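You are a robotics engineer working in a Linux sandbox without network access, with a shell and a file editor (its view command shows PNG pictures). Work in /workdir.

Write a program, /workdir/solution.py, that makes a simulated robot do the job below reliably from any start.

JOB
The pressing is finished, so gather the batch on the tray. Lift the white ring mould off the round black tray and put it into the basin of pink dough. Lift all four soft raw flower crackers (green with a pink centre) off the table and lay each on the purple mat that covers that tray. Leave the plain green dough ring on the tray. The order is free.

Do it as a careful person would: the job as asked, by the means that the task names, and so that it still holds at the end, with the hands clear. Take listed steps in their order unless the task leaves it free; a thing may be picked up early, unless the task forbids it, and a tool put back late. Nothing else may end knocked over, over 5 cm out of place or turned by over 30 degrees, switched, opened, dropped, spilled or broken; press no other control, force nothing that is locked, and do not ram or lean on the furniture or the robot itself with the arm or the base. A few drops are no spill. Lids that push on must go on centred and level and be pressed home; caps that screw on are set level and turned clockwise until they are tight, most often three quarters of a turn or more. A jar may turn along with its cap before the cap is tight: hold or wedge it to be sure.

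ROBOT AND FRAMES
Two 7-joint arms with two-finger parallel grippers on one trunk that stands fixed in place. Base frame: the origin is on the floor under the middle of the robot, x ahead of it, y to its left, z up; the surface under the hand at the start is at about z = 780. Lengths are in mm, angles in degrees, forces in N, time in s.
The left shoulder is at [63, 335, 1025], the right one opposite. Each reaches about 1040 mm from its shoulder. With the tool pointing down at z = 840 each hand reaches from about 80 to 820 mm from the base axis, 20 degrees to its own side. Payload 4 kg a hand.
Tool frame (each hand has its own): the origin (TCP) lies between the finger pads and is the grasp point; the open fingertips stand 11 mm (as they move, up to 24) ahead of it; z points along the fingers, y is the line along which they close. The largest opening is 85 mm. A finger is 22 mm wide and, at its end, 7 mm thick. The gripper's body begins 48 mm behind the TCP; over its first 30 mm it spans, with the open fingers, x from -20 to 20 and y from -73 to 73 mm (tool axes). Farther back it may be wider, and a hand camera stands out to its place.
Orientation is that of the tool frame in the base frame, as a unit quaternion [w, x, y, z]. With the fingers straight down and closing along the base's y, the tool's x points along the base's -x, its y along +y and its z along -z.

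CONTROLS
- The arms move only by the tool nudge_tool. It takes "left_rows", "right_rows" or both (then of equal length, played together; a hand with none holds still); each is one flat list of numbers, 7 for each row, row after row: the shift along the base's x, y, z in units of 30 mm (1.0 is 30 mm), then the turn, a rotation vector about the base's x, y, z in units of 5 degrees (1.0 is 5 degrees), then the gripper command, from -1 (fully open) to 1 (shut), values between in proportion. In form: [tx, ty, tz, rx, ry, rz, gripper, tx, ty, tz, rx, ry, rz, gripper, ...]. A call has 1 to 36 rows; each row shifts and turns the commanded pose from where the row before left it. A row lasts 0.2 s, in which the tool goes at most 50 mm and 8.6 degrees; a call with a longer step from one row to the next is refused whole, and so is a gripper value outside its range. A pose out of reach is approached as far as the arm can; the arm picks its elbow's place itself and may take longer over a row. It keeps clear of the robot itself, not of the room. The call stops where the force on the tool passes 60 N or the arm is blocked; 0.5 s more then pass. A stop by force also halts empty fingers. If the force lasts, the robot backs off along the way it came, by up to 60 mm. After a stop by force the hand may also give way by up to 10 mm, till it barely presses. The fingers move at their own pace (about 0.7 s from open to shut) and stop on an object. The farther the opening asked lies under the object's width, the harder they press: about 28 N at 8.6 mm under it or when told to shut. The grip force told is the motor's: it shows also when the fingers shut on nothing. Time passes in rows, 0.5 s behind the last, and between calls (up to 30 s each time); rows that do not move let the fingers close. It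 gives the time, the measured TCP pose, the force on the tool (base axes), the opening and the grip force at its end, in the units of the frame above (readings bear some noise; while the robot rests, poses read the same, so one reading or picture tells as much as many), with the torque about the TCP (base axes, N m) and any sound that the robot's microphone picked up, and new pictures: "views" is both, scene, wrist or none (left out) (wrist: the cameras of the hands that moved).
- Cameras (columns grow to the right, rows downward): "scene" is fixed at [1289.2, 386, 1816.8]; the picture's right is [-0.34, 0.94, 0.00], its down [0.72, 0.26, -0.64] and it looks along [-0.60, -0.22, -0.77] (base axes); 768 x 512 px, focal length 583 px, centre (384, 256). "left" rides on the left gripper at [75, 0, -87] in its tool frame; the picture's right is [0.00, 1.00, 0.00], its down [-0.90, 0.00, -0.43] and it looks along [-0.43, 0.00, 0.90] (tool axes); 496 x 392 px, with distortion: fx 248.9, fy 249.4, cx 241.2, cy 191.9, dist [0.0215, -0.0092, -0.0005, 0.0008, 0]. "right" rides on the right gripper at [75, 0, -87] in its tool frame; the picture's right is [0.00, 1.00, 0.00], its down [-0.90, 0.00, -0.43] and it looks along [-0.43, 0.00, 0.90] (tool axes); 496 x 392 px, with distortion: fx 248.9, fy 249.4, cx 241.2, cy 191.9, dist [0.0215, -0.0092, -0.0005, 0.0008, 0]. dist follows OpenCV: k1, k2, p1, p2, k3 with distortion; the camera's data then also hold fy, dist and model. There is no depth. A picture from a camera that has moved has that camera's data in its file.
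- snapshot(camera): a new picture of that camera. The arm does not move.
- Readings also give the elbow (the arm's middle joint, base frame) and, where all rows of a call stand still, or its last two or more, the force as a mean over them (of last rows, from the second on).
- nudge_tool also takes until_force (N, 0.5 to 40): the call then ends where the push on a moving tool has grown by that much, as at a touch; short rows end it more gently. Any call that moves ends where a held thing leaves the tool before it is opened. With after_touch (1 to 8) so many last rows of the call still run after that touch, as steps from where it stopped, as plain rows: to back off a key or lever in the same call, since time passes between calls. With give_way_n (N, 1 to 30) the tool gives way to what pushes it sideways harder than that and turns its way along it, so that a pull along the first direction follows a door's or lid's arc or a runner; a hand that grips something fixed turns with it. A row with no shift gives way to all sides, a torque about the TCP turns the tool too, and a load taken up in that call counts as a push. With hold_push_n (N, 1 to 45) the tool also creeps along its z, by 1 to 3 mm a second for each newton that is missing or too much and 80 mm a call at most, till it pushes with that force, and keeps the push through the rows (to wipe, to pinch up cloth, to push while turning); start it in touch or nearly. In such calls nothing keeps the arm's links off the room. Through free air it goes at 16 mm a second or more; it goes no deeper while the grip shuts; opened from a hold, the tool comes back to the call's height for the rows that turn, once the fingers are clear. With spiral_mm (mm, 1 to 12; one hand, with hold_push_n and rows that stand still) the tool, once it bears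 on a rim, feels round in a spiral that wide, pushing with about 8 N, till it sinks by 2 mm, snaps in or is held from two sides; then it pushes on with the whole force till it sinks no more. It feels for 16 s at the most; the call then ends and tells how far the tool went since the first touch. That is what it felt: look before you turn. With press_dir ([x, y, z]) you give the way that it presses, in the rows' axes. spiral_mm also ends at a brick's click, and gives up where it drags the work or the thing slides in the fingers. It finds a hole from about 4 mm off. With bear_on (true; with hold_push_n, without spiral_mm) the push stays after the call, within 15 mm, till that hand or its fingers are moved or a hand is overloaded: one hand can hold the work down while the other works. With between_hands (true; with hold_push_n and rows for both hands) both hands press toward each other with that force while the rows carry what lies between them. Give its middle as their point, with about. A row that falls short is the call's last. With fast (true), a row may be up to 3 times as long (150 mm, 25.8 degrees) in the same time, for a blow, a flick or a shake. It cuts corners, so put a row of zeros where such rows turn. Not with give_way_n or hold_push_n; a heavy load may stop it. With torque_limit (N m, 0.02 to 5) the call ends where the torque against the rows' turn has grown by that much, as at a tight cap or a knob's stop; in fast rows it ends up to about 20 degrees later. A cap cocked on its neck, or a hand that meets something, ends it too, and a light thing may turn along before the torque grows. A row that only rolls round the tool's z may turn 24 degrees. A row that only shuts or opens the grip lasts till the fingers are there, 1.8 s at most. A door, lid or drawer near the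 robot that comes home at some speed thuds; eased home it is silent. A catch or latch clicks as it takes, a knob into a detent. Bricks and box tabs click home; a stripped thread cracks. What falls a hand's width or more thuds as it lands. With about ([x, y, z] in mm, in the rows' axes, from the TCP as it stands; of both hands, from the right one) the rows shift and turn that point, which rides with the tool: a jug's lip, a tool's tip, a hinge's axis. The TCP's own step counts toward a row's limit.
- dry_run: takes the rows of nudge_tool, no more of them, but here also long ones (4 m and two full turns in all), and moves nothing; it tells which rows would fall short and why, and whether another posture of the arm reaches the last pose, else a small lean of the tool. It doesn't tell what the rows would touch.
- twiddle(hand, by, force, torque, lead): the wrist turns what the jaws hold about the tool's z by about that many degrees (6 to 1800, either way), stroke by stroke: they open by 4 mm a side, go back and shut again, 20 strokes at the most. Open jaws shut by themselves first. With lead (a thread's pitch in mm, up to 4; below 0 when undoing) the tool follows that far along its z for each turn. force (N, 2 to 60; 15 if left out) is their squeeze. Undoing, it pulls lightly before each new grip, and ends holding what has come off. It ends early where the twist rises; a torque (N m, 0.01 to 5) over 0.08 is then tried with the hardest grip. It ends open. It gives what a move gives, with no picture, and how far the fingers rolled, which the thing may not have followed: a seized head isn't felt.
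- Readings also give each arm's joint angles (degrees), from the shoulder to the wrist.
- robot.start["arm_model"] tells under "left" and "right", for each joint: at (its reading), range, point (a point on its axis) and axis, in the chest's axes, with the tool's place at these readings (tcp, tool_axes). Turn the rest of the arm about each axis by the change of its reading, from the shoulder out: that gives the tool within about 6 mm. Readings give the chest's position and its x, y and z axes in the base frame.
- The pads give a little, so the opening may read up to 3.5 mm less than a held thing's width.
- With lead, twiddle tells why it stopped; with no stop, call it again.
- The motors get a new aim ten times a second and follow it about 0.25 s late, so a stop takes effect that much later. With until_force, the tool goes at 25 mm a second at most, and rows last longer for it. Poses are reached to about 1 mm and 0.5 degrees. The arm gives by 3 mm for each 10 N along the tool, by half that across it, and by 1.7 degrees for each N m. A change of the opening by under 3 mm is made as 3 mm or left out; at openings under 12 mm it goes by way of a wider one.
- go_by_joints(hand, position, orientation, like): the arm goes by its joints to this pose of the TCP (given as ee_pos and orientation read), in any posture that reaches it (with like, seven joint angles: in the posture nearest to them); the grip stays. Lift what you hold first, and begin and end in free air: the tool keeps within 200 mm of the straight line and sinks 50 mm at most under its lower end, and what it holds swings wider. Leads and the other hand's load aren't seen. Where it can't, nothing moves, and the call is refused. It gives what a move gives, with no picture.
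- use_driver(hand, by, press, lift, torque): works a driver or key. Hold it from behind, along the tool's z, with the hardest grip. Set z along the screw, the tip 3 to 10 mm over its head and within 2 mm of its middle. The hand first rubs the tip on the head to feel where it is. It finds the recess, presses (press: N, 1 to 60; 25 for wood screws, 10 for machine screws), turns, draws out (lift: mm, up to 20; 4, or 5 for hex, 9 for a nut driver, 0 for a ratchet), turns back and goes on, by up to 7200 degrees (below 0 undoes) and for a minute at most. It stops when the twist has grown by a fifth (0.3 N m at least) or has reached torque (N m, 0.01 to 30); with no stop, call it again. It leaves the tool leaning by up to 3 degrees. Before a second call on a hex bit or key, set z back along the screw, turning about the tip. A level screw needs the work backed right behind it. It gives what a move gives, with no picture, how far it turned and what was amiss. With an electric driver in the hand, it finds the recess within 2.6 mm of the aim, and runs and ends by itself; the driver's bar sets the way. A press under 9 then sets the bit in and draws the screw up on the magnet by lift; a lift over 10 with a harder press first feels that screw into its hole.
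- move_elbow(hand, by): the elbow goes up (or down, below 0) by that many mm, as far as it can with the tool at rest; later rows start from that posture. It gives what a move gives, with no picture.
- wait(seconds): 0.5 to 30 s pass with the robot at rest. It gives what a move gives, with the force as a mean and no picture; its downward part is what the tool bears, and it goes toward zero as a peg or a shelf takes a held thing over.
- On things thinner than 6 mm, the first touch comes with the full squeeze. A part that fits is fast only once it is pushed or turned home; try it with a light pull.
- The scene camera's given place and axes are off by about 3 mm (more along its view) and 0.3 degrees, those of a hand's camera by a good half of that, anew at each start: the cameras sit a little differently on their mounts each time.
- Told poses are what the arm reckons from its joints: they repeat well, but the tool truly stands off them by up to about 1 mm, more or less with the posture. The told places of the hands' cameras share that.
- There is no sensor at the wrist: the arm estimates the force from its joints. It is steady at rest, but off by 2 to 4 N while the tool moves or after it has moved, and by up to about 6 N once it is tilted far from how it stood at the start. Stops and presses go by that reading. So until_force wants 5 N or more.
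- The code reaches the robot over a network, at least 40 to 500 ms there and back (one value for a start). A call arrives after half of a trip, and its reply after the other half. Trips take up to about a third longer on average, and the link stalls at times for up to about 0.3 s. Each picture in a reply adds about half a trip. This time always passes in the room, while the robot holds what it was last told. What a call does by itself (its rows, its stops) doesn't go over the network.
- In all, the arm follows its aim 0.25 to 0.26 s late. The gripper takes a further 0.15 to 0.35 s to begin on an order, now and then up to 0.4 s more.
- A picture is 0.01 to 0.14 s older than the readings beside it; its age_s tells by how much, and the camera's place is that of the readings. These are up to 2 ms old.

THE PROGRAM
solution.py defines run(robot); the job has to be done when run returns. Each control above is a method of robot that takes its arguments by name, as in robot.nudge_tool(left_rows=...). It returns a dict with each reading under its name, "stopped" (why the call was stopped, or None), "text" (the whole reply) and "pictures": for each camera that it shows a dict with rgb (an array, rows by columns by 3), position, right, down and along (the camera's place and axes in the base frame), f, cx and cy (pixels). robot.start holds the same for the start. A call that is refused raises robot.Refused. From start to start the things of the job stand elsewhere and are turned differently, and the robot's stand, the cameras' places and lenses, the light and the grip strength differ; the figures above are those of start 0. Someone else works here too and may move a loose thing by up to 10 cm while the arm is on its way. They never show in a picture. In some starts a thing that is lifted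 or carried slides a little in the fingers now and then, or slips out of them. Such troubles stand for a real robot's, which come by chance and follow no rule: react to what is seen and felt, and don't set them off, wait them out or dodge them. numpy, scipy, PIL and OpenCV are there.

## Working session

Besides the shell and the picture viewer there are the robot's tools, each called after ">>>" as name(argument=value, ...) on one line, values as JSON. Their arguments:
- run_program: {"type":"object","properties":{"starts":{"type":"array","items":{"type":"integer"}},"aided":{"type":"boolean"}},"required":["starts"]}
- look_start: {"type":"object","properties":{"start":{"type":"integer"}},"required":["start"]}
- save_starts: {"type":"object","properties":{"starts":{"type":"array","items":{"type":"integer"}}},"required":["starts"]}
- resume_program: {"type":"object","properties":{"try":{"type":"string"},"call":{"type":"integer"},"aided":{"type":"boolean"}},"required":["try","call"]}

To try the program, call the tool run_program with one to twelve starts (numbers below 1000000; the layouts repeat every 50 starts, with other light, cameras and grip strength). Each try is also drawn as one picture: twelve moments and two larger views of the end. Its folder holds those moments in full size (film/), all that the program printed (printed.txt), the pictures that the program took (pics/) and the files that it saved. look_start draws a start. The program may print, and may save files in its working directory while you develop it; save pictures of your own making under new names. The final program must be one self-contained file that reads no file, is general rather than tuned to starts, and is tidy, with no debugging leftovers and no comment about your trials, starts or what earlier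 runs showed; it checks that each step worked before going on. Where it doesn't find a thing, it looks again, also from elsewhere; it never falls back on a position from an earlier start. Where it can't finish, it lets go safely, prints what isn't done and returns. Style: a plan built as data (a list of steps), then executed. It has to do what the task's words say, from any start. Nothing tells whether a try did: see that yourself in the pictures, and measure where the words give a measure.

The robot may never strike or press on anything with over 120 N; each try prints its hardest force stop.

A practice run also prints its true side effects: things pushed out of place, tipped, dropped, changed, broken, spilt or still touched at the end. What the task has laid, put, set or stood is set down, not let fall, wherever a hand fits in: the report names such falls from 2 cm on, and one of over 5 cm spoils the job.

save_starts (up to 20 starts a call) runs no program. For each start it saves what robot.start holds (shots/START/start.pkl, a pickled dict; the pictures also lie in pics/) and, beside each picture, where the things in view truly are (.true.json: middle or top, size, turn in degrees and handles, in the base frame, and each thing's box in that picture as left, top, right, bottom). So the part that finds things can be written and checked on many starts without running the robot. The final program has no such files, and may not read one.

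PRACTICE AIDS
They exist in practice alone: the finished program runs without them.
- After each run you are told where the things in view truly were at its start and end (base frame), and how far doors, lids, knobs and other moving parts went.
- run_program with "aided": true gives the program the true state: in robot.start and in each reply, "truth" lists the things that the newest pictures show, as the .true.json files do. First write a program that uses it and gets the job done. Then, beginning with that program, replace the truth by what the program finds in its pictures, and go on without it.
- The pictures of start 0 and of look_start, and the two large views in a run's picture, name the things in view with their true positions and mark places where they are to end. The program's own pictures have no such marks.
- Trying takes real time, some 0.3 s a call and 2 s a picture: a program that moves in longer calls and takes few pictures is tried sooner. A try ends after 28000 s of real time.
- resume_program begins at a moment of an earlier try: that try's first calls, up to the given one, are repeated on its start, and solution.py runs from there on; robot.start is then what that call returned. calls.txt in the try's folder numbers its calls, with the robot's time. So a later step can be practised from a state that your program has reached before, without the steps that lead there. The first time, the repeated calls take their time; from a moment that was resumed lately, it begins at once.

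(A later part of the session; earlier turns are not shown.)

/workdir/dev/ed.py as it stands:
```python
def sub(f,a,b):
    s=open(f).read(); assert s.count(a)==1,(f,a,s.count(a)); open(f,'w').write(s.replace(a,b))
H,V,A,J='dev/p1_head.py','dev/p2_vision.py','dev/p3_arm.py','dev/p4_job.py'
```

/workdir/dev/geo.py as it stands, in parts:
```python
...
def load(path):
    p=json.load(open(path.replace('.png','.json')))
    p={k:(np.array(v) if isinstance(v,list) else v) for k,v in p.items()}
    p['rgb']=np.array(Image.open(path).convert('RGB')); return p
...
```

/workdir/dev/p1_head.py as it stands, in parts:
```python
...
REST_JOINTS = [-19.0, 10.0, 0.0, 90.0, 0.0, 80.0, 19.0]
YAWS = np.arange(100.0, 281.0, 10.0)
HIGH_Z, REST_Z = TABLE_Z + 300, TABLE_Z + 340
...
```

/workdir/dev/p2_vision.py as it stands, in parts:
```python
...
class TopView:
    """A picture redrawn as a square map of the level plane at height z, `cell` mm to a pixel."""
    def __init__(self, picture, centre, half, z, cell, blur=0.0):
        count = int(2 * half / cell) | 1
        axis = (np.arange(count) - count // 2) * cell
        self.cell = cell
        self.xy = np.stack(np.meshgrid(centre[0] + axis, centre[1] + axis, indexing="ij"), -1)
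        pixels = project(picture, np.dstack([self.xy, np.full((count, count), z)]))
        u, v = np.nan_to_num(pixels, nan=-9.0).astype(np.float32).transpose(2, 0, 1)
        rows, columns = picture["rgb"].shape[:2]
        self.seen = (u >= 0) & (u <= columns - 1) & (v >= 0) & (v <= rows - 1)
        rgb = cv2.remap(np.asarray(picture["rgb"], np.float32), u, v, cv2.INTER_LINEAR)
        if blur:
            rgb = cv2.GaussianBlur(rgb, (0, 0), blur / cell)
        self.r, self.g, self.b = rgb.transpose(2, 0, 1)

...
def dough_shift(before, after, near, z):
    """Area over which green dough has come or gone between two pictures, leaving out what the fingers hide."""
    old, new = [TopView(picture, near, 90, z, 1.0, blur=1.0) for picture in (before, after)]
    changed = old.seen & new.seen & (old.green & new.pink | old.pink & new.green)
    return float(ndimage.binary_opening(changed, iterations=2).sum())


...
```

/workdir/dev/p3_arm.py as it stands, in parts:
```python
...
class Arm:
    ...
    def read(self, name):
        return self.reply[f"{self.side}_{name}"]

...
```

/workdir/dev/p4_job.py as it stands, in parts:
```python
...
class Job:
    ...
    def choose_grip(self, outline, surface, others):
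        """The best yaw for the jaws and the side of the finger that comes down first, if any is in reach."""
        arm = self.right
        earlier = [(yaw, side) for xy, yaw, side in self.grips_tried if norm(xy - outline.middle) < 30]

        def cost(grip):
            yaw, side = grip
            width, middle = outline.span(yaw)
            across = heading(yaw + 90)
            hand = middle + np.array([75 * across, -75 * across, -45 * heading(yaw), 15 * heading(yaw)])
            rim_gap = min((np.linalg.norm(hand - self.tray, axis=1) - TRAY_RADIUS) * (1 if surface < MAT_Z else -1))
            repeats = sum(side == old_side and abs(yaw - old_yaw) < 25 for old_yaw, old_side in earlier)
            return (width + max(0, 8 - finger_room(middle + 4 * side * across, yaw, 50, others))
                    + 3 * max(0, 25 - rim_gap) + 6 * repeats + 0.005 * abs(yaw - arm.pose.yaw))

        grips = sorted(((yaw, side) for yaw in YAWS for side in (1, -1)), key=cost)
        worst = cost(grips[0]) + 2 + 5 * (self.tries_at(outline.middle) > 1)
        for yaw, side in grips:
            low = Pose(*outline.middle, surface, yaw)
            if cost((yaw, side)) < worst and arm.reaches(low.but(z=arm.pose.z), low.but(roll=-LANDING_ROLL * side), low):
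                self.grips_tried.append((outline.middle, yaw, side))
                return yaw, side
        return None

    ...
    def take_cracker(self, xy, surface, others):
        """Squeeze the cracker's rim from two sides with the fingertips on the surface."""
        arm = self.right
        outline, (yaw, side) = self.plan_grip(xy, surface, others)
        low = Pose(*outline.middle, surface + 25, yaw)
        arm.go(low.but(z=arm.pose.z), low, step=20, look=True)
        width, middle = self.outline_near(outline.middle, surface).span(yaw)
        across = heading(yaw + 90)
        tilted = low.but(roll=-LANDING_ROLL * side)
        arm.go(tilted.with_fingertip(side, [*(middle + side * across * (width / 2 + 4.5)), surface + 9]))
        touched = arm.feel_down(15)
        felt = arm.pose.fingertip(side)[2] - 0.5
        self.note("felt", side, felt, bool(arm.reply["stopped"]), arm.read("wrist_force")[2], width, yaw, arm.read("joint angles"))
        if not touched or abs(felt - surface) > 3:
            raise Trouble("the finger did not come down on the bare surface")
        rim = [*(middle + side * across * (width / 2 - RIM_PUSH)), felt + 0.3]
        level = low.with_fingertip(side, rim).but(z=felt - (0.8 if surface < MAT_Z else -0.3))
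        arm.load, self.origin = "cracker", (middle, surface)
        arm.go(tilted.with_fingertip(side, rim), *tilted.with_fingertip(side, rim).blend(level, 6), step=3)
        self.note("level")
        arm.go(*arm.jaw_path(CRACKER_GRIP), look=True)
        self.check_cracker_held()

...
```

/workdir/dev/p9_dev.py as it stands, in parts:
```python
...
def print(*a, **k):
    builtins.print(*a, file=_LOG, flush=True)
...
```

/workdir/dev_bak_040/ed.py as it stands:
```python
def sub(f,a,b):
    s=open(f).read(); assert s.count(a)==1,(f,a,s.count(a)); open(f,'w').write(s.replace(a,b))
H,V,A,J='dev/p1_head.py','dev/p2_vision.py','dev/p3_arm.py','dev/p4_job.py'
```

>>> run_program(starts=[103,209,214,102,158,168,211,267,55], aided=true)

```text
start 103: the program ran to its end; ended at 466 s after 245 calls; force stops 0; side effects: none; picture: runs/047_start103/film.png
truly, at the start (base frame, mm): ring mould middle [394.0, -36.0, 842.0], turned -111.0 degrees; pink dough basin middle [783.0, 500.0, 863.0], turned -90.0 degrees; raw flower cracker middle [352.0, -285.0, 784.0]; round tray top top [449.0, 58.0, 832.0], turned -90.0 degrees; raw flower cracker middle [361.0, -399.0, 784.0]; raw flower cracker middle [485.0, -256.0, 785.0]; raw flower cracker middle [500.0, -399.0, 784.0]; net mat middle [439.0, 53.0, 835.0], its own corners [[300.0, 193.0, 835.0], [302.0, -85.0, 835.0], [560.0, -101.0, 835.0], [579.0, 191.0, 835.0]], 100% lying open; net mat middle [448.0, 58.0, 834.0], its own corners [[318.0, 207.0, 834.0], [296.0, -74.0, 834.0], [578.0, -92.0, 834.0], [583.0, 204.0, 834.0]], 100% lying open; net mat middle [453.0, 62.0, 833.0], its own corners [[311.0, 208.0, 833.0], [320.0, -94.0, 833.0], [595.0, -84.0, 833.0], [585.0, 216.0, 833.0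]], 100% lying open; round footed tray middle [449.0, 58.0, 806.0], turned -90.0 degrees; green dough ring middle [436.0, 192.0, 839.0]
truly, at the end (base frame, mm): ring mould middle [848.0, 545.0, 793.0], turned -108.0 degrees; pink dough basin middle [783.0, 500.0, 863.0], turned -90.0 degrees; raw flower cracker middle [423.0, -262.0, 788.0]; round tray top top [449.0, 58.0, 832.0], turned -90.0 degrees; raw flower cracker middle [504.0, -5.0, 840.0]; raw flower cracker middle [369.0, 94.0, 842.0]; raw flower cracker middle [530.0, 94.0, 840.0]; pink dough plunger middle [392.0, 459.0, 815.0], turned 16.0 degrees; pink dough press middle [388.0, 473.0, 813.0], turned 16.0 degrees; green dough paddle middle [366.0, 676.0, 932.0], turned 121.0 degrees; pink dough paddle middle [653.0, 487.0, 893.0], turned 30.0 degrees; packing strap offcut middle [562.0, 386.0, 780.0], its own corners [[465.0, 369.0, 780.0], [459.0, 352.0, 780.0], [664.0, 405.0, 780.0], [660.0, 419.0, 780.0]], 100% lying open; green dough ring middle [435.0, 190.0, 839.0]; green dough middle [486.0, 761.0, 844.0]

start 209: the program ran to its end; ended at 472 s after 210 calls; force stops 0; side effects: none; picture: runs/047_start209/film.png
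truly, at the start (base frame, mm): ring mould middle [399.0, -71.0, 842.0], turned 134.0 degrees; pink dough basin middle [783.0, 450.0, 863.0], turned -90.0 degrees; raw flower cracker middle [352.0, -335.0, 784.0]; round tray top top [449.0, 8.0, 832.0], turned -90.0 degrees; raw flower cracker middle [361.0, -449.0, 784.0]; raw flower cracker middle [485.0, -306.0, 785.0]; raw flower cracker middle [500.0, -449.0, 784.0]; green dough ring middle [436.0, 142.0, 839.0]; net mat middle [441.0, 3.0, 835.0], its own corners [[300.0, 143.0, 835.0], [304.0, -135.0, 835.0], [563.0, -150.0, 835.0], [579.0, 142.0, 835.0]], 100% lying open; net mat middle [448.0, 8.0, 834.0], its own corners [[318.0, 157.0, 834.0], [297.0, -124.0, 834.0], [578.0, -142.0, 834.0], [583.0, 154.0, 834.0]], 100% lying open; net mat middle [453.0, 12.0, 833.0], its own corners [[311.0, 158.0, 833.0], [320.0, -143.0, 833.0], [595.0, -134.0, 833.0], [585.0, 166.0, 833.0]], 100% lying open; round footed tray middle [449.0, 8.0, 806.0], turned -90.0 degrees; pink dough plunger middle [392.0, 409.0, 815.0], turned 16.0 degrees
truly, at the end (base frame, mm): ring mould middle [847.0, 493.0, 793.0], turned 134.0 degrees; pink dough basin middle [783.0, 450.0, 863.0], turned -90.0 degrees; raw flower cracker middle [382.0, -40.0, 843.0]; round tray top top [449.0, 8.0, 832.0], turned -90.0 degrees; raw flower cracker middle [473.0, -73.0, 840.0]; raw flower cracker middle [374.0, 52.0, 841.0]; raw flower cracker middle [523.0, 45.0, 840.0]; green dough paddle middle [366.0, 626.0, 932.0], turned 121.0 degrees; pink dough plunger middle [392.0, 409.0, 815.0], turned 16.0 degrees; pink dough press middle [388.0, 423.0, 813.0], turned 16.0 degrees; pink dough paddle middle [653.0, 437.0, 893.0], turned 30.0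 degrees; green dough middle [486.0, 711.0, 844.0]; packing strap offcut middle [562.0, 336.0, 780.0], its own corners [[465.0, 319.0, 780.0], [459.0, 302.0, 780.0], [664.0, 355.0, 780.0], [660.0, 369.0, 780.0]], 100% lying open; green dough basin middle [476.0, 757.0, 863.0], turned -90.0 degrees; green dough plunger middle [547.0, 779.0, 935.0], turned 103.0 degrees; green dough ring middle [455.0, 129.0, 839.0]

start 214: the program ran to its end; ended at 810 s after 370 calls; force stops 0; side effects: none; picture: runs/047_start214/film.png
truly, at the start (base frame, mm): ring mould middle [447.0, -8.0, 842.0], turned -64.0 degrees; pink dough basin middle [734.0, 450.0, 863.0], turned -90.0 degrees; raw flower cracker middle [302.0, -335.0, 784.0]; round tray top top [399.0, 8.0, 832.0], turned -90.0 degrees; raw flower cracker middle [311.0, -449.0, 784.0]; raw flower cracker middle [435.0, -306.0, 785.0]; raw flower cracker middle [450.0, -449.0, 784.0]; net mat middle [390.0, 3.0, 835.0], its own corners [[250.0, 143.0, 835.0], [252.0, -135.0, 835.0], [512.0, -151.0, 835.0], [529.0, 142.0, 835.0]], 100% lying open; net mat middle [398.0, 8.0, 834.0], its own corners [[268.0, 157.0, 834.0], [246.0, -124.0, 834.0], [528.0, -142.0, 834.0], [533.0, 154.0, 834.0]], 100% lying open; green dough ring middle [386.0, 142.0, 839.0]; net mat middle [403.0, 12.0, 833.0], its own corners [[261.0, 158.0, 833.0], [270.0, -144.0, 833.0], [545.0, -134.0, 833.0], [535.0, 166.0, 833.0]], 100% lying open; round footed tray middle [399.0, 8.0, 806.0], turned -90.0 degrees; pink dough plunger middle [342.0, 409.0, 815.0], turned 16.0 degrees
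truly, at the end (base frame, mm): ring mould middle [797.0, 490.0, 793.0], turned -63.0 degrees; pink dough basin middle [734.0, 450.0, 863.0], turned -90.0 degrees; raw flower cracker middle [441.0, -83.0, 841.0]; round tray top top [399.0, 8.0, 832.0], turned -90.0 degrees; raw flower cracker middle [327.0, -55.0, 843.0]; raw flower cracker middle [366.0, 61.0, 842.0]; raw flower cracker middle [482.0, 39.0, 840.0]; green dough paddle middle [316.0, 626.0, 932.0], turned 121.0 degrees; pink dough plunger middle [342.0, 409.0, 815.0], turned 16.0 degrees; pink dough press middle [338.0, 422.0, 813.0], turned 16.0 degrees; pink dough paddle middle [603.0, 437.0, 893.0], turned 30.0 degrees; packing strap offcut middle [512.0, 336.0, 780.0], its own corners [[415.0, 319.0, 780.0], [409.0, 302.0, 780.0], [614.0, 355.0, 780.0], [610.0, 369.0, 780.0]], 100% lying open; green dough middle [436.0, 711.0, 844.0]; green dough plunger middle [498.0, 779.0, 935.0], turned 103.0 degrees; green dough basin middle [426.0, 757.0, 863.0], turned -90.0 degrees; pink dough middle [674.0, 434.0, 806.0]

start 102: the program ran to its end; ended at 238 s after 123 calls; force stops 0; side effects: none; picture: runs/047_start102/film.png
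truly, at the start (base frame, mm): ring mould middle [581.0, 23.0, 842.0], turned 110.0 degrees; pink dough basin middle [784.0, 500.0, 863.0], turned -90.0 degrees; raw flower cracker middle [352.0, -285.0, 784.0]; round tray top top [449.0, 58.0, 832.0], turned -90.0 degrees; raw flower cracker middle [361.0, -399.0, 784.0]; raw flower cracker middle [485.0, -256.0, 785.0]; raw flower cracker middle [500.0, -399.0, 784.0]; net mat middle [440.0, 53.0, 835.0], its own corners [[300.0, 193.0, 835.0], [302.0, -85.0, 835.0], [562.0, -101.0, 835.0], [579.0, 191.0, 835.0]], 100% lying open; net mat middle [448.0, 58.0, 834.0], its own corners [[318.0, 207.0, 834.0], [296.0, -74.0, 834.0], [578.0, -92.0, 834.0], [583.0, 204.0, 834.0]], 100% lying open; net mat middle [453.0, 62.0, 833.0], its own corners [[311.0, 208.0, 833.0], [320.0, -94.0, 833.0], [595.0, -84.0, 833.0], [585.0, 216.0, 833.0]], 100% lying open; round footed tray middle [449.0, 58.0, 806.0], turned -90.0 degrees; green dough ring middle [436.0, 192.0, 839.0]
truly, at the end (base frame, mm): ring mould middle [849.0, 547.0, 793.0], turned 114.0 degrees; pink dough basin middle [784.0, 500.0, 863.0], turned -90.0 degrees; raw flower cracker middle [520.0, 90.0, 840.0]; round tray top top [449.0, 58.0, 832.0], turned -90.0 degrees; raw flower cracker middle [504.0, -8.0, 840.0]; raw flower cracker middle [376.0, 99.0, 841.0]; raw flower cracker middle [398.0, -20.0, 840.0]; pink dough plunger middle [392.0, 459.0, 815.0], turned 16.0 degrees; pink dough press middle [388.0, 472.0, 813.0], turned 16.0 degrees; green dough paddle middle [366.0, 676.0, 932.0], turned 121.0 degrees; pink dough paddle middle [653.0, 487.0, 893.0], turned 30.0 degrees; packing strap offcut middle [562.0, 386.0, 780.0], its own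 corners [[465.0, 369.0, 780.0], [459.0, 352.0, 780.0], [664.0, 405.0, 780.0], [660.0, 419.0, 780.0]], 100% lying open; green dough ring middle [439.0, 189.0, 839.0]; green dough middle [486.0, 761.0, 844.0]

start 158: the program ran to its end; ended at 278 s after 150 calls; force stops 0; side effects: none; picture: runs/047_start158/film.png
truly, at the start (base frame, mm): ring mould middle [378.0, -79.0, 842.0], turned 174.0 degrees; pink dough basin middle [734.0, 450.0, 863.0], turned -90.0 degrees; raw flower cracker middle [302.0, -335.0, 784.0]; round tray top top [399.0, 8.0, 832.0], turned -90.0 degrees; raw flower cracker middle [311.0, -449.0, 784.0]; raw flower cracker middle [435.0, -306.0, 785.0]; raw flower cracker middle [450.0, -449.0, 784.0]; net mat middle [390.0, 3.0, 835.0], its own corners [[250.0, 143.0, 835.0], [252.0, -135.0, 835.0], [512.0, -151.0, 835.0], [529.0, 142.0, 835.0]], 100% lying open; net mat middle [398.0, 8.0, 834.0], its own corners [[268.0, 157.0, 834.0], [246.0, -124.0, 834.0], [528.0, -142.0, 834.0], [533.0, 154.0, 834.0]], 100% lying open; net mat middle [403.0, 12.0, 833.0], its own corners [[261.0, 158.0, 833.0], [270.0, -144.0, 833.0], [545.0, -134.0, 833.0], [535.0, 166.0, 833.0]], 100% lying open; green dough ring middle [386.0, 142.0, 839.0]; round footed tray middle [399.0, 8.0, 806.0], turned -90.0 degrees
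truly, at the end (base frame, mm): ring mould middle [795.0, 497.0, 793.0], turned 172.0 degrees; pink dough basin middle [734.0, 450.0, 863.0], turned -90.0 degrees; raw flower cracker middle [336.0, -65.0, 840.0]; round tray top top [399.0, 8.0, 832.0], turned -90.0 degrees; raw flower cracker middle [447.0, -58.0, 840.0]; raw flower cracker middle [315.0, 52.0, 840.0]; raw flower cracker middle [485.0, 40.0, 840.0]; green dough paddle middle [316.0, 626.0, 932.0], turned 121.0 degrees; pink dough plunger middle [342.0, 409.0, 815.0], turned 16.0 degrees; pink dough press middle [338.0, 422.0, 813.0], turned 16.0 degrees; pink dough paddle middle [603.0, 437.0, 893.0], turned 30.0 degrees; packing strap offcut middle [512.0, 336.0, 780.0], its own corners [[415.0, 319.0, 780.0], [409.0, 302.0, 780.0], [614.0, 355.0, 780.0], [610.0, 369.0, 780.0]], 100% lying open; green dough middle [436.0, 711.0, 844.0]; green dough plunger middle [498.0, 779.0, 935.0], turned 103.0 degrees; green dough basin middle [426.0, 757.0, 863.0], turned -90.0 degrees; pink dough middle [674.0, 434.0, 806.0]

start 168: the program ran to its end; ended at 393 s after 194 calls; force stops 0; side effects: none; picture: runs/047_start168/film.png
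truly, at the start (base frame, mm): ring mould middle [299.0, -42.0, 844.0], turned 28.0 degrees; pink dough basin middle [734.0, 450.0, 863.0], turned -90.0 degrees; raw flower cracker middle [302.0, -335.0, 784.0]; round tray top top [399.0, 8.0, 832.0], turned -90.0 degrees; raw flower cracker middle [311.0, -449.0, 784.0]; raw flower cracker middle [435.0, -306.0, 785.0]; raw flower cracker middle [450.0, -449.0, 784.0]; net mat middle [390.0, 3.0, 836.0], its own corners [[250.0, 142.0, 835.0], [252.0, -134.0, 835.0], [512.0, -151.0, 835.0], [529.0, 142.0, 835.0]], 100% lying open; net mat middle [398.0, 8.0, 834.0], its own corners [[268.0, 157.0, 834.0], [246.0, -123.0, 834.0], [528.0, -142.0, 834.0], [533.0, 154.0, 834.0]], 100% lying open; net mat middle [403.0, 12.0, 833.0], its own corners [[261.0, 158.0, 833.0], [270.0, -144.0, 833.0], [545.0, -134.0, 833.0], [535.0, 166.0, 833.0]], 100% lying open; round footed tray middle [399.0, 8.0, 806.0], turned -90.0 degrees; green dough ring middle [386.0, 142.0, 839.0]
truly, at the end (base frame, mm): ring mould middle [792.0, 491.0, 793.0], turned 30.0 degrees; pink dough basin middle [734.0, 450.0, 863.0], turned -90.0 degrees; raw flower cracker middle [320.0, -201.0, 811.0]; round tray top top [399.0, 8.0, 832.0], turned -90.0 degrees; raw flower cracker middle [437.0, -60.0, 841.0]; raw flower cracker middle [314.0, 52.0, 842.0]; raw flower cracker middle [486.0, 40.0, 840.0]; green dough paddle middle [316.0, 626.0, 932.0], turned 121.0 degrees; pink dough plunger middle [342.0, 409.0, 815.0], turned 16.0 degrees; pink dough press middle [338.0, 422.0, 813.0], turned 16.0 degrees; pink dough paddle middle [603.0, 437.0, 893.0], turned 30.0 degrees; bamboo stick middle [449.0, 401.0, 782.0], turned -86.0 degrees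; packing strap offcut middle [512.0, 336.0, 780.0], its own corners [[415.0, 319.0, 780.0], [409.0, 302.0, 780.0], [614.0, 355.0, 780.0], [610.0, 369.0, 780.0]], 100% lying open; green dough middle [436.0, 711.0, 844.0]; green dough plunger middle [498.0, 779.0, 935.0], turned 103.0 degrees; green dough basin middle [426.0, 757.0, 863.0], turned -90.0 degrees

start 211: the program ran to its end; ended at 236 s after 132 calls; force stops 0; side effects: none; picture: runs/047_start211/film.png
truly, at the start (base frame, mm): ring mould middle [448.0, 57.0, 842.0], turned -66.0 degrees; pink dough basin middle [734.0, 500.0, 863.0], turned -90.0 degrees; raw flower cracker middle [302.0, -285.0, 784.0]; round tray top top [399.0, 58.0, 832.0], turned -90.0 degrees; raw flower cracker middle [311.0, -399.0, 784.0]; raw flower cracker middle [435.0, -256.0, 785.0]; raw flower cracker middle [450.0, -399.0, 784.0]; net mat middle [390.0, 53.0, 835.0], its own corners [[250.0, 193.0, 835.0], [252.0, -85.0, 835.0], [512.0, -101.0, 835.0], [529.0, 192.0, 835.0]], 100% lying open; net mat middle [398.0, 58.0, 834.0], its own corners [[268.0, 207.0, 834.0], [246.0, -74.0, 834.0], [528.0, -92.0, 834.0], [532.0, 204.0, 834.0]], 100% lying open; net mat middle [403.0, 62.0, 833.0], its own corners [[261.0, 208.0, 833.0], [270.0, -94.0, 833.0], [545.0, -84.0, 833.0], [535.0, 216.0, 833.0]], 100% lying open; green dough ring middle [386.0, 192.0, 839.0]; round footed tray middle [399.0, 58.0, 806.0], turned -90.0 degrees
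truly, at the end (base frame, mm): ring mould middle [792.0, 543.0, 793.0], turned -60.0 degrees; pink dough basin middle [734.0, 500.0, 863.0], turned -90.0 degrees; raw flower cracker middle [374.0, -44.0, 840.0]; round tray top top [399.0, 58.0, 832.0], turned -90.0 degrees; raw flower cracker middle [468.0, -26.0, 842.0]; raw flower cracker middle [318.0, 93.0, 841.0]; raw flower cracker middle [490.0, 96.0, 840.0]; pink dough plunger middle [342.0, 459.0, 815.0], turned 16.0 degrees; pink dough press middle [338.0, 472.0, 813.0], turned 16.0 degrees; green dough paddle middle [316.0, 676.0, 932.0], turned 121.0 degrees; pink dough paddle middle [603.0, 487.0, 893.0], turned 30.0 degrees; packing strap offcut middle [512.0, 386.0, 780.0], its own corners [[415.0, 369.0, 780.0], [409.0, 352.0, 780.0], [614.0, 405.0, 780.0], [610.0, 419.0, 780.0]], 100% lying open; green dough ring middle [387.0, 191.0, 839.0]; pink dough middle [674.0, 484.0, 806.0]; green dough middle [436.0, 761.0, 844.0]; green dough plunger middle [498.0, 829.0, 935.0], turned 103.0 degrees

start 267: the program ran to its end; ended at 237 s after 129 calls; force stops 0; side effects: none; picture: runs/047_start267/film.png
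truly, at the start (base frame, mm): ring mould middle [510.0, 9.0, 842.0], turned 75.0 degrees; pink dough basin middle [733.0, 500.0, 863.0], turned -90.0 degrees; raw flower cracker middle [302.0, -285.0, 784.0]; round tray top top [399.0, 58.0, 832.0], turned -90.0 degrees; raw flower cracker middle [311.0, -399.0, 784.0]; raw flower cracker middle [435.0, -256.0, 785.0]; raw flower cracker middle [450.0, -399.0, 784.0]; net mat middle [390.0, 53.0, 835.0], its own corners [[250.0, 193.0, 835.0], [252.0, -85.0, 835.0], [513.0, -101.0, 835.0], [529.0, 192.0, 835.0]], 100% lying open; net mat middle [398.0, 58.0, 834.0], its own corners [[268.0, 207.0, 834.0], [246.0, -74.0, 834.0], [528.0, -92.0, 834.0], [533.0, 204.0, 834.0]], 100% lying open; net mat middle [403.0, 62.0, 833.0], its own corners [[261.0, 208.0, 833.0], [270.0, -94.0, 833.0], [545.0, -84.0, 833.0], [535.0, 216.0, 833.0]], 100% lying open; round footed tray middle [399.0, 58.0, 806.0], turned -90.0 degrees; green dough ring middle [386.0, 192.0, 839.0]
truly, at the end (base frame, mm): ring mould middle [795.0, 545.0, 793.0], turned 80.0 degrees; pink dough basin middle [733.0, 500.0, 863.0], turned -90.0 degrees; raw flower cracker middle [472.0, -17.0, 844.0]; round tray top top [399.0, 58.0, 832.0], turned -90.0 degrees; raw flower cracker middle [341.0, -10.0, 840.0]; raw flower cracker middle [318.0, 96.0, 841.0]; raw flower cracker middle [486.0, 95.0, 840.0]; pink dough plunger middle [342.0, 459.0, 815.0], turned 16.0 degrees; pink dough press middle [338.0, 473.0, 813.0], turned 16.0 degrees; green dough paddle middle [316.0, 676.0, 932.0], turned 121.0 degrees; pink dough paddle middle [603.0, 487.0, 893.0], turned 30.0 degrees; bamboo stick middle [449.0, 451.0, 782.0], turned -86.0 degrees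; packing strap offcut middle [512.0, 386.0, 780.0], its own corners [[415.0, 369.0, 780.0], [409.0, 352.0, 780.0], [614.0, 405.0, 780.0], [610.0, 419.0, 780.0]], 100% lying open; green dough ring middle [390.0, 188.0, 839.0]; pink dough middle [674.0, 484.0, 806.0]; green dough middle [436.0, 761.0, 844.0]

start 55: the program ran to its end; ended at 1175 s after 527 calls; force stops 0; side effects: none; picture: runs/047_start55/film.png
truly, at the start (base frame, mm): ring mould middle [579.0, 37.0, 844.0], turned -111.0 degrees; pink dough basin middle [784.0, 500.0, 863.0], turned -90.0 degrees; raw flower cracker middle [352.0, -285.0, 784.0]; round tray top top [449.0, 58.0, 832.0], turned -90.0 degrees; raw flower cracker middle [361.0, -399.0, 784.0]; raw flower cracker middle [485.0, -256.0, 785.0]; raw flower cracker middle [500.0, -399.0, 784.0]; net mat middle [440.0, 53.0, 836.0], its own corners [[301.0, 193.0, 835.0], [302.0, -85.0, 835.0], [562.0, -100.0, 835.0], [579.0, 191.0, 835.0]], 100% lying open; net mat middle [448.0, 58.0, 834.0], its own corners [[318.0, 207.0, 834.0], [296.0, -74.0, 834.0], [578.0, -92.0, 834.0], [583.0, 204.0, 834.0]], 100% lying open; net mat middle [453.0, 62.0, 833.0], its own corners [[311.0, 208.0, 833.0], [320.0, -94.0, 833.0], [595.0, -84.0, 833.0], [585.0, 216.0, 833.0]], 100% lying open; round footed tray middle [449.0, 58.0, 806.0], turned -90.0 degrees; green dough ring middle [437.0, 192.0, 839.0]
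truly, at the end (base frame, mm): ring mould middle [843.0, 543.0, 793.0], turned -106.0 degrees; pink dough basin middle [784.0, 500.0, 863.0], turned -90.0 degrees; raw flower cracker middle [389.0, -16.0, 841.0]; round tray top top [449.0, 58.0, 832.0], turned -90.0 degrees; raw flower cracker middle [496.0, -7.0, 840.0]; raw flower cracker middle [370.0, 98.0, 841.0]; raw flower cracker middle [519.0, 96.0, 840.0]; pink dough plunger middle [392.0, 459.0, 815.0], turned 16.0 degrees; pink dough press middle [388.0, 472.0, 813.0], turned 16.0 degrees; green dough paddle middle [366.0, 676.0, 932.0], turned 121.0 degrees; pink dough paddle middle [653.0, 487.0, 893.0], turned 30.0 degrees; bamboo stick middle [499.0, 451.0, 782.0], turned -86.0 degrees; packing strap offcut middle [562.0, 386.0, 780.0], its own corners [[465.0, 369.0, 780.0], [459.0, 352.0, 780.0], [664.0, 405.0, 780.0], [660.0, 419.0, 780.0]], 100% lying open; green dough ring middle [442.0, 189.0, 839.0]; green dough middle [486.0, 761.0, 844.0]
```

```bash
cd /workdir; cat > dev/t_sag.py <<'E'
import glob,re,sys
for d in sorted(sum([glob.glob(f'runs/{r}_*') for r in sys.argv[1:]],[])):
    try: L=open(d+'/log.txt').read().splitlines()
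    except: continue
    out=[];cur=None;push=''
    for l in L:
        w=l.split()
        if l.startswith('  PUSH'): push=w[1].replace('.0','')
        if l.startswith('  felt'):
            nums=l.split('[')[0].split()
            cur=dict(p=push,yaw=float(nums[-1]),side=int(nums[3]),rel=[],n='',top=None,op=''); out.append(cur)
        elif cur is None: continue
        elif l.startswith('  jaws') and 'rel' in w and not cur['op']: cur['rel'].append(round(float(w[w.index('rel')+1])))
        elif l.startswith('  open') and 'top' in w: cur['op']='o%.0f'%(float(w[w.index('top')+1])-836)
        elif l.startswith('  strip'): cur['n']+='+' if float(w[3])>0 else '-'
        elif l.startswith('Setback'): cur['n']+='S'
        elif l.startswith('Not done'): cur['n']+='FAIL'
        elif l.startswith('  raised') and 'top' in w: cur['top']=float(w[w.index('top')+1])-836
    print(d[5:].replace('_start','/').ljust(8),' | '.join('%s y%.0f %s %s %s %s'%(c['p'],c['yaw'],str(c['rel']).replace(' ',''),c['op'],c['n'],'' if c['top'] is None else 't%.0f'%c['top']) for c in out))
E
python3 dev/t_sag.py 047; for s in 103 168; do grep -h "Setback\|Not done" runs/047_start$s/log.txt | cut -c1-150| uniq -c; done
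```

```text
047/102  61 y260 [5,-4,-7] o12 + t11 | 64 y270 [4,-3,-5] o12 - t11 | 67 y260 [5,2,0] o13 + t12 | 61 y120 [5,2,-6] o13  t13
047/103  67 y130 [5,-4,-4,-5] o-43 S+ t-42 | 61 y120 [6,-4,-6] o16 + t13 | 64 y100 [5,-9,-48]  S  | 67 y270 [3,0,-1] o13 + t12 | 61 y130 [5,5,4] o13 -SSSS t12 | 64 y150 [8,-73,-73]  S  | 67 y180 [7,-73,-72]  SFAIL 
047/158  67 y260 [5,-6,-8] o12 - t11 | 61 y260 [7,6,6] o14 + t12 | 64 y130 [5,4,3] o13 - t11 | 67 y270 [5,-17,-20]  SS  | 64 y250 [4,-2,-4] o13 - t11
047/168  67 y260 [5,-3,-4,-4,-11]  SS  | 61 y110 [4,-1,-6] o15 + t11 | 64 y260 [6,3,2] o13 + t12 | 67 y130 [5,2,0] o-43 S t-43 | 61 y130 [6,5,4] o13  t13 | 64 y260 [6,-3,-19]  SSSSSSFAIL 
047/209  61 y260 [6,-1,-5] o12  t12 | 64 y270 [4,-4,-5] o12 ++---+S t35 | 67 y260 [6,2,0] o13  t13 | 61 y150 [5,4,3] o13 - t12 | 64 y160 [8,4,-17]  S  | 67 y180 [7,1,-1] o25 +--- t12
047/211  61 y260 [6,-5,-7] o12 - t11 | 64 y260 [6,4,5] o13 + t12 | 67 y130 [6,-14,-8] o14 +- t12 | 61 y270 [4,-3,-4] o13 ++ t12
047/214  64 y100 [6,4,2] o12 -- t17 | 67 y260 [6,5,5] o13 + t12 | 61 y130 [19,20,18] o-43 S-+ t-36 | 64 y220 [6,-9,-9] o-36 S t-36 | 67 y130 [8,8,8] o-37 S t-37 | 61 y270 [5,-4,-5] o12  t12 | 64 y130 [7,-5,-5]  S  | 67 y130 [8,-74,-73]  S  | 61 y160 [8,-2,-4] o-35 S t-36 | 64 y160 [8,-71,-70]  S  | 67 y220 [10,8,7] o-42 S-S-+---S+S t-41 | 61 y130 [7,0,-3] o17  t16
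047/267  61 y260 [6,-4,-8] o12  t12 | 64 y260 [6,5,4] o13 + t12 | 67 y270 [4,-4,-6] o12 + t21 | 61 y130 [5,5,4] o14 - t11
047/55   64 y260 [5,-1,-7] o12  t12 | 67 y270 [4,-16,-17,-17,6,7] o-43 SS++++-+SS t-28 | 64 y230 [17,17,17] o-16 S-+ t-35 | 67 y260 [6,4,4] o13 - t11 | 61 y130 [5,2,1] o13 - t12 | 64 y190 [9,-7,-10,-10] o-29 S+-+--+S-+-++-S-++--+S+--++-S+---++S+-+-+-S t-29 | 67 y250 [11,-11,-11] o-32 S-S+--+ t-35 | 61 y220 [5,-21,-21] o-42 S t-43 | 64 y200 [6,-2,-4] o16 + t14
      1 Setback before cracker 1 lies on the mat: the cracker does not lie flat between the fingers
      1 Setback before cracker 2 lies on the mat: stopped in row 6 (right hand): the held thing left the tool; the commanded pose is now the measured one
      1 Setback before cracker 4 lies on the mat: no further cracker is to be seen
      3 Setback before cracker 4 lies on the mat: the cracker is no longer where it was
      2 Setback before cracker 4 lies on the mat: the cracker does not lie flat between the fingers
      1 Not done: cracker 4 lies on the mat; no cracker is left on the table
      1 Setback before cracker 1 lies on the mat: the cracker does not lie flat between the fingers
      1 Setback while recovering: stopped in row 9 (right hand): the held thing left the tool; the commanded pose is now the measured one
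      1 Setback before cracker 3 lies on the mat: stopped in row 2 (right hand): the held thing left the tool; the commanded pose is now the measured one
      1 Setback before cracker 4 lies on the mat: stopped in row 8 (right hand): the held thing left the tool; the commanded pose is now the measured one
      2 Setback before cracker 4 lies on the mat: the cracker is out of reach
      1 Setback before cracker 4 lies on the mat: no further cracker is to be seen
      2 Setback before cracker 4 lies on the mat: the cracker is out of reach
      1 Not done: cracker 4 lies on the mat; no cracker is left on the table
```

```bash
cd /workdir; cat > dev/t_shift.py <<'E'
import glob,pickle,sys,numpy as np
exec(open('dev/p1_head.py').read()+open('dev/p2_vision.py').read()+open('dev/p3_arm.py').read())
rows=[]
for f in sorted(sum([glob.glob(f'runs/{r}_*/pairs.pkl') for r in sys.argv[1:]],[])):
    for i,p in enumerate(pickle.load(open(f,'rb'))):
        if 'truth' not in p: continue
        m=dough_shift(p['before'],p['after'],p['near'],p['z'])
        rows.append((p['z']>800,round(p['pose'][2]-p['z']+6),p['truly'],m,f[9:-10],i,p['truth']['top_z']-p['z']+6))
for mat in (True,False):
  for h in (24,48):
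    for t in (False,True):
        r=sorted([x for x in rows if x[0]==mat and abs(x[1]-h)<5 and x[2]==t],key=lambda x:x[3])
        print('mat' if mat else 'table',h,'cling' if t else 'free',len(r),' '.join('%d'%x[3] for x in r))
        odd=[x for x in r if (x[3]>100)!=t]
        if odd: print('     odd',' '.join('%s#%d(%d,t%d)'%(x[4][5:],x[5],x[3],x[6]) for x in odd))
E
python3 dev/t_shift.py 047
```

```text
mat 24 free 34 0 0 0 0 0 0 0 0 0 0 0 0 0 0 0 0 0 0 0 0 0 0 0 0 0 0 0 0 0 0 0 118 121 558
     odd 209#8(118,t13) 214#2(121,t17) 267#6(558,t21)
mat 24 cling 38 0 0 177 191 265 383 423 426 431 470 533 551 559 568 575 659 672 697 702 726 867 892 936 978 998 1166 1173 1251 1275 1392 1429 1448 1574 1595 1765 2179 2711 4001
     odd 209#14(0,t25) 209#15(0,t25)
mat 48 free 34 0 0 0 0 0 0 0 0 0 0 0 0 0 0 0 0 0 0 0 0 0 0 0 0 0 0 0 0 0 0 0 0 0 0
mat 48 cling 0 
table 24 free 10 0 0 0 0 0 0 0 0 0 18
table 24 cling 59 0 0 0 0 0 0 0 0 0 0 0 0 0 0 0 0 0 0 0 0 0 0 0 0 0 0 0 0 0 0 0 0 0 0 0 0 0 0 0 0 0 0 0 0 0 0 0 0 0 0 49 95 95 103 150 599 640 1086 1097
     odd 103#0(0,t27) 214#8(0,t37) 214#19(0,t33) 214#20(0,t31) 214#21(0,t22) 214#22(0,t22) 214#23(0,t25) 214#24(0,t26) 214#25(0,t26) 55#4(0,t25) 55#8(0,t40) 55#9(0,t22) 55#19(0,t30) 55#20(0,t30) 55#21(0,t30) 55#22(0,t30) 55#23(0,t30) 55#24(0,t25) 55#25(0,t28) 55#26(0,t29) 55#27(0,t28) 55#28(0,t28) 55#29(0,t28) 55#30(0,t28) 55#31(0,t28) 55#32(0,t28) 55#33(0,t28) 55#34(0,t28) 55#35(0,t28) 55#36(0,t28) 55#37(0,t28) 55#38(0,t28) 55#39(0,t29) 55#40(0,t28) 55#41(0,t28) 55#42(0,t28) 55#43(0,t29) 55#44(0,t28) 55#45(0,t27) 55#46(0,t28) 55#47(0,t28) 55#49(0,t27) 55#50(0,t28) 55#51(0,t27) 55#52(0,t28) 55#53(0,t27) 55#55(0,t24) 55#56(0,t23) 55#57(0,t24) 55#58(0,t23) 55#48(49,t27) 55#3(95,t26) 55#18(95,t46)
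table 48 free 10 0 0 0 0 0 0 0 0 0 0
table 48 cling 0 
```

```bash
cd /workdir; for d in runs/047_*; do grep -B1 "does not lie flat" $d/log.txt | grep jaws | sed "s/; w.*tipz//; s/^/${d#runs/047_start}/"; done; echo; cat runs/03[36]_*/log.txt | grep "^  jaws" | awk '{e=$4; t=($5<$6)?$5:$6; if(e<0.85||t<0.6) print}' | sed "s/; w.*tipz//" | head -20
```

```text
103  jaws     t 70 0.09 0.53 0.44  860.7 | z 857 top 893 rel -3.7 d 1 -5 r 316
103  jaws     t 417 0.14 0.00 0.02  860.9 | z 788 top 801 rel -72.9 d 1 6 r 314
103  jaws     t 452 0.49 0.00 0.00  860.6 | z 788 top 800 rel -72.6 d -21 9 r 323
168  jaws     t 77 0.17 0.38 0.52  859.8 | z 857 top 894 rel -2.8 d -0 3 r 312
214  jaws     t 366 1.00 0.03 0.74  779.1 | z 787 top 800 rel 7.9 d 6 10 r 428
214  jaws     t 512 0.12 0.00 0.00  860.7 | z 787 top 799 rel -73.7 d 4 2 r 448
214  jaws     t 596 0.70 0.00 0.35  860.9 | z 790 top 801 rel -70.9 d -37 14 r 482
55  jaws     t 136 0.12 0.61 0.46  860.4 | z 844 top 885 rel -16.4 d -7 -0 r 341
55  jaws     t 294 0.13 0.97 0.93  779.6 | z 797 top 819 rel 17.4 d -0 -4 r 365
55  jaws     t 460 0.26 0.97 1.00  861.0 | z 854 top 886 rel -7.0 d -13 -2 r 350

  jaws     t 201 0.80 1.00 0.85  779.4 | z 791 top 803 rel 11.6 d 9 2 r 360
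  jaws     t 203 0.51 0.96 0.65  861.1 | z 870 top 884 rel 8.9 d 10 1 r 361
  jaws     t 207 0.39 0.92 0.70  860.3 | z 869 top 883 rel 8.7 d 10 1 r 83
  jaws     t 208 0.33 0.92 0.64  861.0 | z 869 top 884 rel 8.0 d 10 1 r 82
  jaws     t 209 0.34 0.92 0.64  861.0 | z 869 top 883 rel 8.0 d 10 1 r 82
  jaws     t 191 1.00 0.90 0.46  779.7 | z 791 top 805 rel 11.3 d -4 0 r 462
  jaws     t 193 1.00 0.91 0.43  861.3 | z 873 top 887 rel 11.7 d -3 -0 r 462
  jaws     t 196 1.00 0.94 0.40  860.7 | z 872 top 886 rel 11.3 d -3 0 r 90
  jaws     t 114 0.75 1.00 0.85  861.0 | z 868 top 881 rel 7.0 d 9 1 r 360
  jaws     t 117 0.65 1.00 0.80  860.4 | z 867 top 880 rel 6.6 d 10 0 r 84
  jaws     t 268 0.96 0.97 0.40  860.8 | z 859 top 869 rel -1.8 d 9 0 r 366
  jaws     t 218 0.80 1.00 0.51  860.8 | z 865 top 876 rel 4.2 d 13 1 r 102
  jaws     t 312 1.00 0.90 0.44  860.8 | z 867 top 879 rel 6.2 d 4 3 r 90
  jaws     t 187 0.86 1.00 0.48  860.7 | z 867 top 878 rel 6.3 d 9 -0 r 360
  jaws     t 189 0.71 1.00 0.51  860.6 | z 867 top 878 rel 6.4 d 10 0 r 100
  jaws     t 207 1.00 0.56 0.82  861.0 | z 867 top 879 rel 6.0 d 5 3 r 455
  jaws     t 210 0.99 0.56 0.77  860.5 | z 867 top 879 rel 6.5 d 4 4 r 93
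```

```bash
cd /workdir; cat > /tmp/e2.py <<'E'
exec(open('dev/ed.py').read())
sub(V,'''        self.seen = (u >= 0) & (u <= columns - 1) & (v >= 0) & (v <= rows - 1)
''','''        self.seen = (u >= 0) & (u <= columns - 1) & (v >= 0) & (v <= rows - 1)
        self.behind_fingers = (np.abs(u - picture["cx"]) > 0.31 * picture["f"]) & (v - picture["cy"] > 0.1 * picture["f"])
''')
sub(V,'''    """Area over which green dough has come or gone between two pictures, leaving out what the fingers hide."""
    old, new = [TopView(picture, near, 90, z, 1.0, blur=1.0) for picture in (before, after)]
    changed = old.seen & new.seen & (old.green & new.pink | old.pink & new.green)
    return''','''    """Area over which green dough has come or gone between two pictures of an open hand's camera."""
    old, new = [TopView(picture, near, 90, z, 1.0, blur=1.0) for picture in (before, after)]
    bare = [view.seen & ~view.green & (view.pink | ~view.dark & ~view.behind_fingers) for view in (old, new)]
    changed = old.green & bare[1] | new.green & bare[0]
    return''')
sub(H,'YAWS = np.arange(100.0, 281.0, 10.0)','YAWS, GRIP_YAWS = np.arange(100.0, 281.0, 10.0), np.arange(110.0, 261.0, 10.0)')
sub(J,'for yaw in YAWS for side in (1, -1)','for yaw in GRIP_YAWS for side in (1, -1)')
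sub(J,'''width, yaw, arm.read("joint angles"))''','''width, yaw, np.round(middle - self.tray))''')
E
python3 /tmp/e2.py; python3 dev/t_shift.py 047 | cut -c1-700
```

```text
mat 24 free 34 0 0 0 0 0 0 0 0 0 0 0 0 0 0 0 0 0 0 0 0 0 0 0 0 0 0 0 0 13 51 118 118 180 571
     odd 209#8(118,t13) 214#28(118,t16) 214#2(180,t17) 267#6(571,t21)
mat 24 cling 38 0 0 191 214 330 607 625 643 672 711 738 747 788 794 831 858 860 862 875 917 964 1075 1103 1156 1207 1363 1367 1431 1530 1567 1670 1687 1746 1880 2318 2496 2978 4215
     odd 209#14(0,t25) 209#15(0,t25)
mat 48 free 34 0 0 0 0 0 0 0 0 0 0 0 0 0 0 0 0 0 0 0 0 0 0 0 0 0 0 0 0 0 0 0 0 0 18
mat 48 cling 0 
table 24 free 10 0 0 0 0 0 24 34 49 146 234
     odd 214#26(146,t15) 103#1(234,t15)
table 24 cling 59 0 0 0 0 0 0 0 0 13 13 18 24 26 27 27 34 34 36 39 40 41 49 51 55 57 66 81 85 87 91 95 96 96 106 116 134 146 178 212 218 220 246 259 263 272 292 310 314 422 531 536 630 639 671 778 895 963 2075 3045
     odd 55#29(0,t28) 55#33(0,t28) 55#37(0,t28) 55#41(0,t28) 55#43(0,t29) 55#46(0,t28) 55#53(0,t27) 55#56(0,t23) 214#21(13,t22) 55#19(13,t30) 55#21(18,t30) 55#28(24,t28) 55#40(26,t28) 55#4(27,t25) 55#51(27,t27) 55#26(34,t29) 55#45(34,t27) 214#25(36,t26) 55#32(39,t28) 55#8(40,t40) 55#57(41,t24) 214#19(49,t33) 103#0(51,t27) 55#24(55,t25) 55#49(57,t27) 55#42(66,t28) 55#36(81,t28) 55#44(85,t28) 55#38(87,t28) 55#34(91,t28) 55#47(95,t28) 55#20(96,t30) 55#30(96,t28)
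table 48 free 10 0 0 0 0 0 0 0 13 18 57
table 48 cling 0 
```

```bash
cd /workdir; cat runs/047_*/log.txt | grep "^  raised" | awk '$4==24{z=0;for(i=1;i<=NF;i++){if($i=="top")top=$(i+1); if($i=="tipz")tz=$(i+1)}; if(tz>830 && ($5>100)) printf "%d:%.1f/%.1f(t%d) ",$5,$6,$7,top-836}'; echo
```

```text
892:0.0/1.0(t27) 998:1.0/0.0(t27) 533:0.0/1.0(t27) 978:0.0/1.0(t28) 1173:0.0/1.0(t27) 470:1.0/0.0(t28) 575:1.0/0.0(t25) 702:0.0/1.0(t28) 265:1.0/0.0(t27) 867:1.0/0.0(t26) 423:0.0/1.0(t28) 659:0.0/1.0(t28) 1166:0.0/1.0(t26) 1448:0.0/0.3(t26) 2179:0.0/0.0(t26) 4001:0.0/0.0(t26) 426:1.0/0.0(t27) 672:0.0/0.7(t35) 118:0.0/0.0(t13) 1574:1.0/0.0(t28) 191:0.2/0.9(t25) 936:0.0/0.0(t34) 726:1.0/0.0(t29) 568:0.0/1.0(t28) 1275:0.0/0.8(t26) 1392:1.0/0.0(t32) 559:0.0/0.5(t25) 1595:0.1/0.3(t25) 383:1.0/0.0(t30) 1765:0.4/0.5(t25) 121:0.0/0.1(t17) 1251:0.0/1.0(t29) 431:0.0/1.0(t27) 2711:0.8/0.9(t41) 558:0.7/0.0(t21) 551:1.0/0.0(t28) 697:1.0/0.0(t24) 177:1.0/0.0(t27) 1429:0.0/1.0(t25) 
```

```bash
cd /workdir; cat > dev/t_pairs.py <<'E'
import pickle,sys,numpy as np
from PIL import Image,ImageDraw
ims=[]
for a in sys.argv[3:]:
    r,idx=a.split(':'); P=pickle.load(open(f'runs/{r}/pairs.pkl','rb'))
    for i in eval(idx):
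        for k in ('before','after'):
            im=Image.fromarray(np.asarray(P[i][k]['rgb'],np.uint8)).crop((60,90,436,370)).resize((282,210),Image.LANCZOS)
            ImageDraw.Draw(im).text((3,3),'%s #%d %s'%(r[9:],i,k),fill=(255,255,0)); ims.append(im)
c=int(sys.argv[2]); w,h=ims[0].size
W=Image.new('RGB',(w*c,h*((len(ims)+c-1)//c)))
for k,i in enumerate(ims): W.paste(i,((k%c)*w,(k//c)*h))
W.save(sys.argv[1])
E
python3 dev/t_pairs.py v/w1.png 6 "047_start209:range(2,8)" "047_start214:range(0,3)" "047_start267:[5,6,7]"
```

```text
(no output)
```

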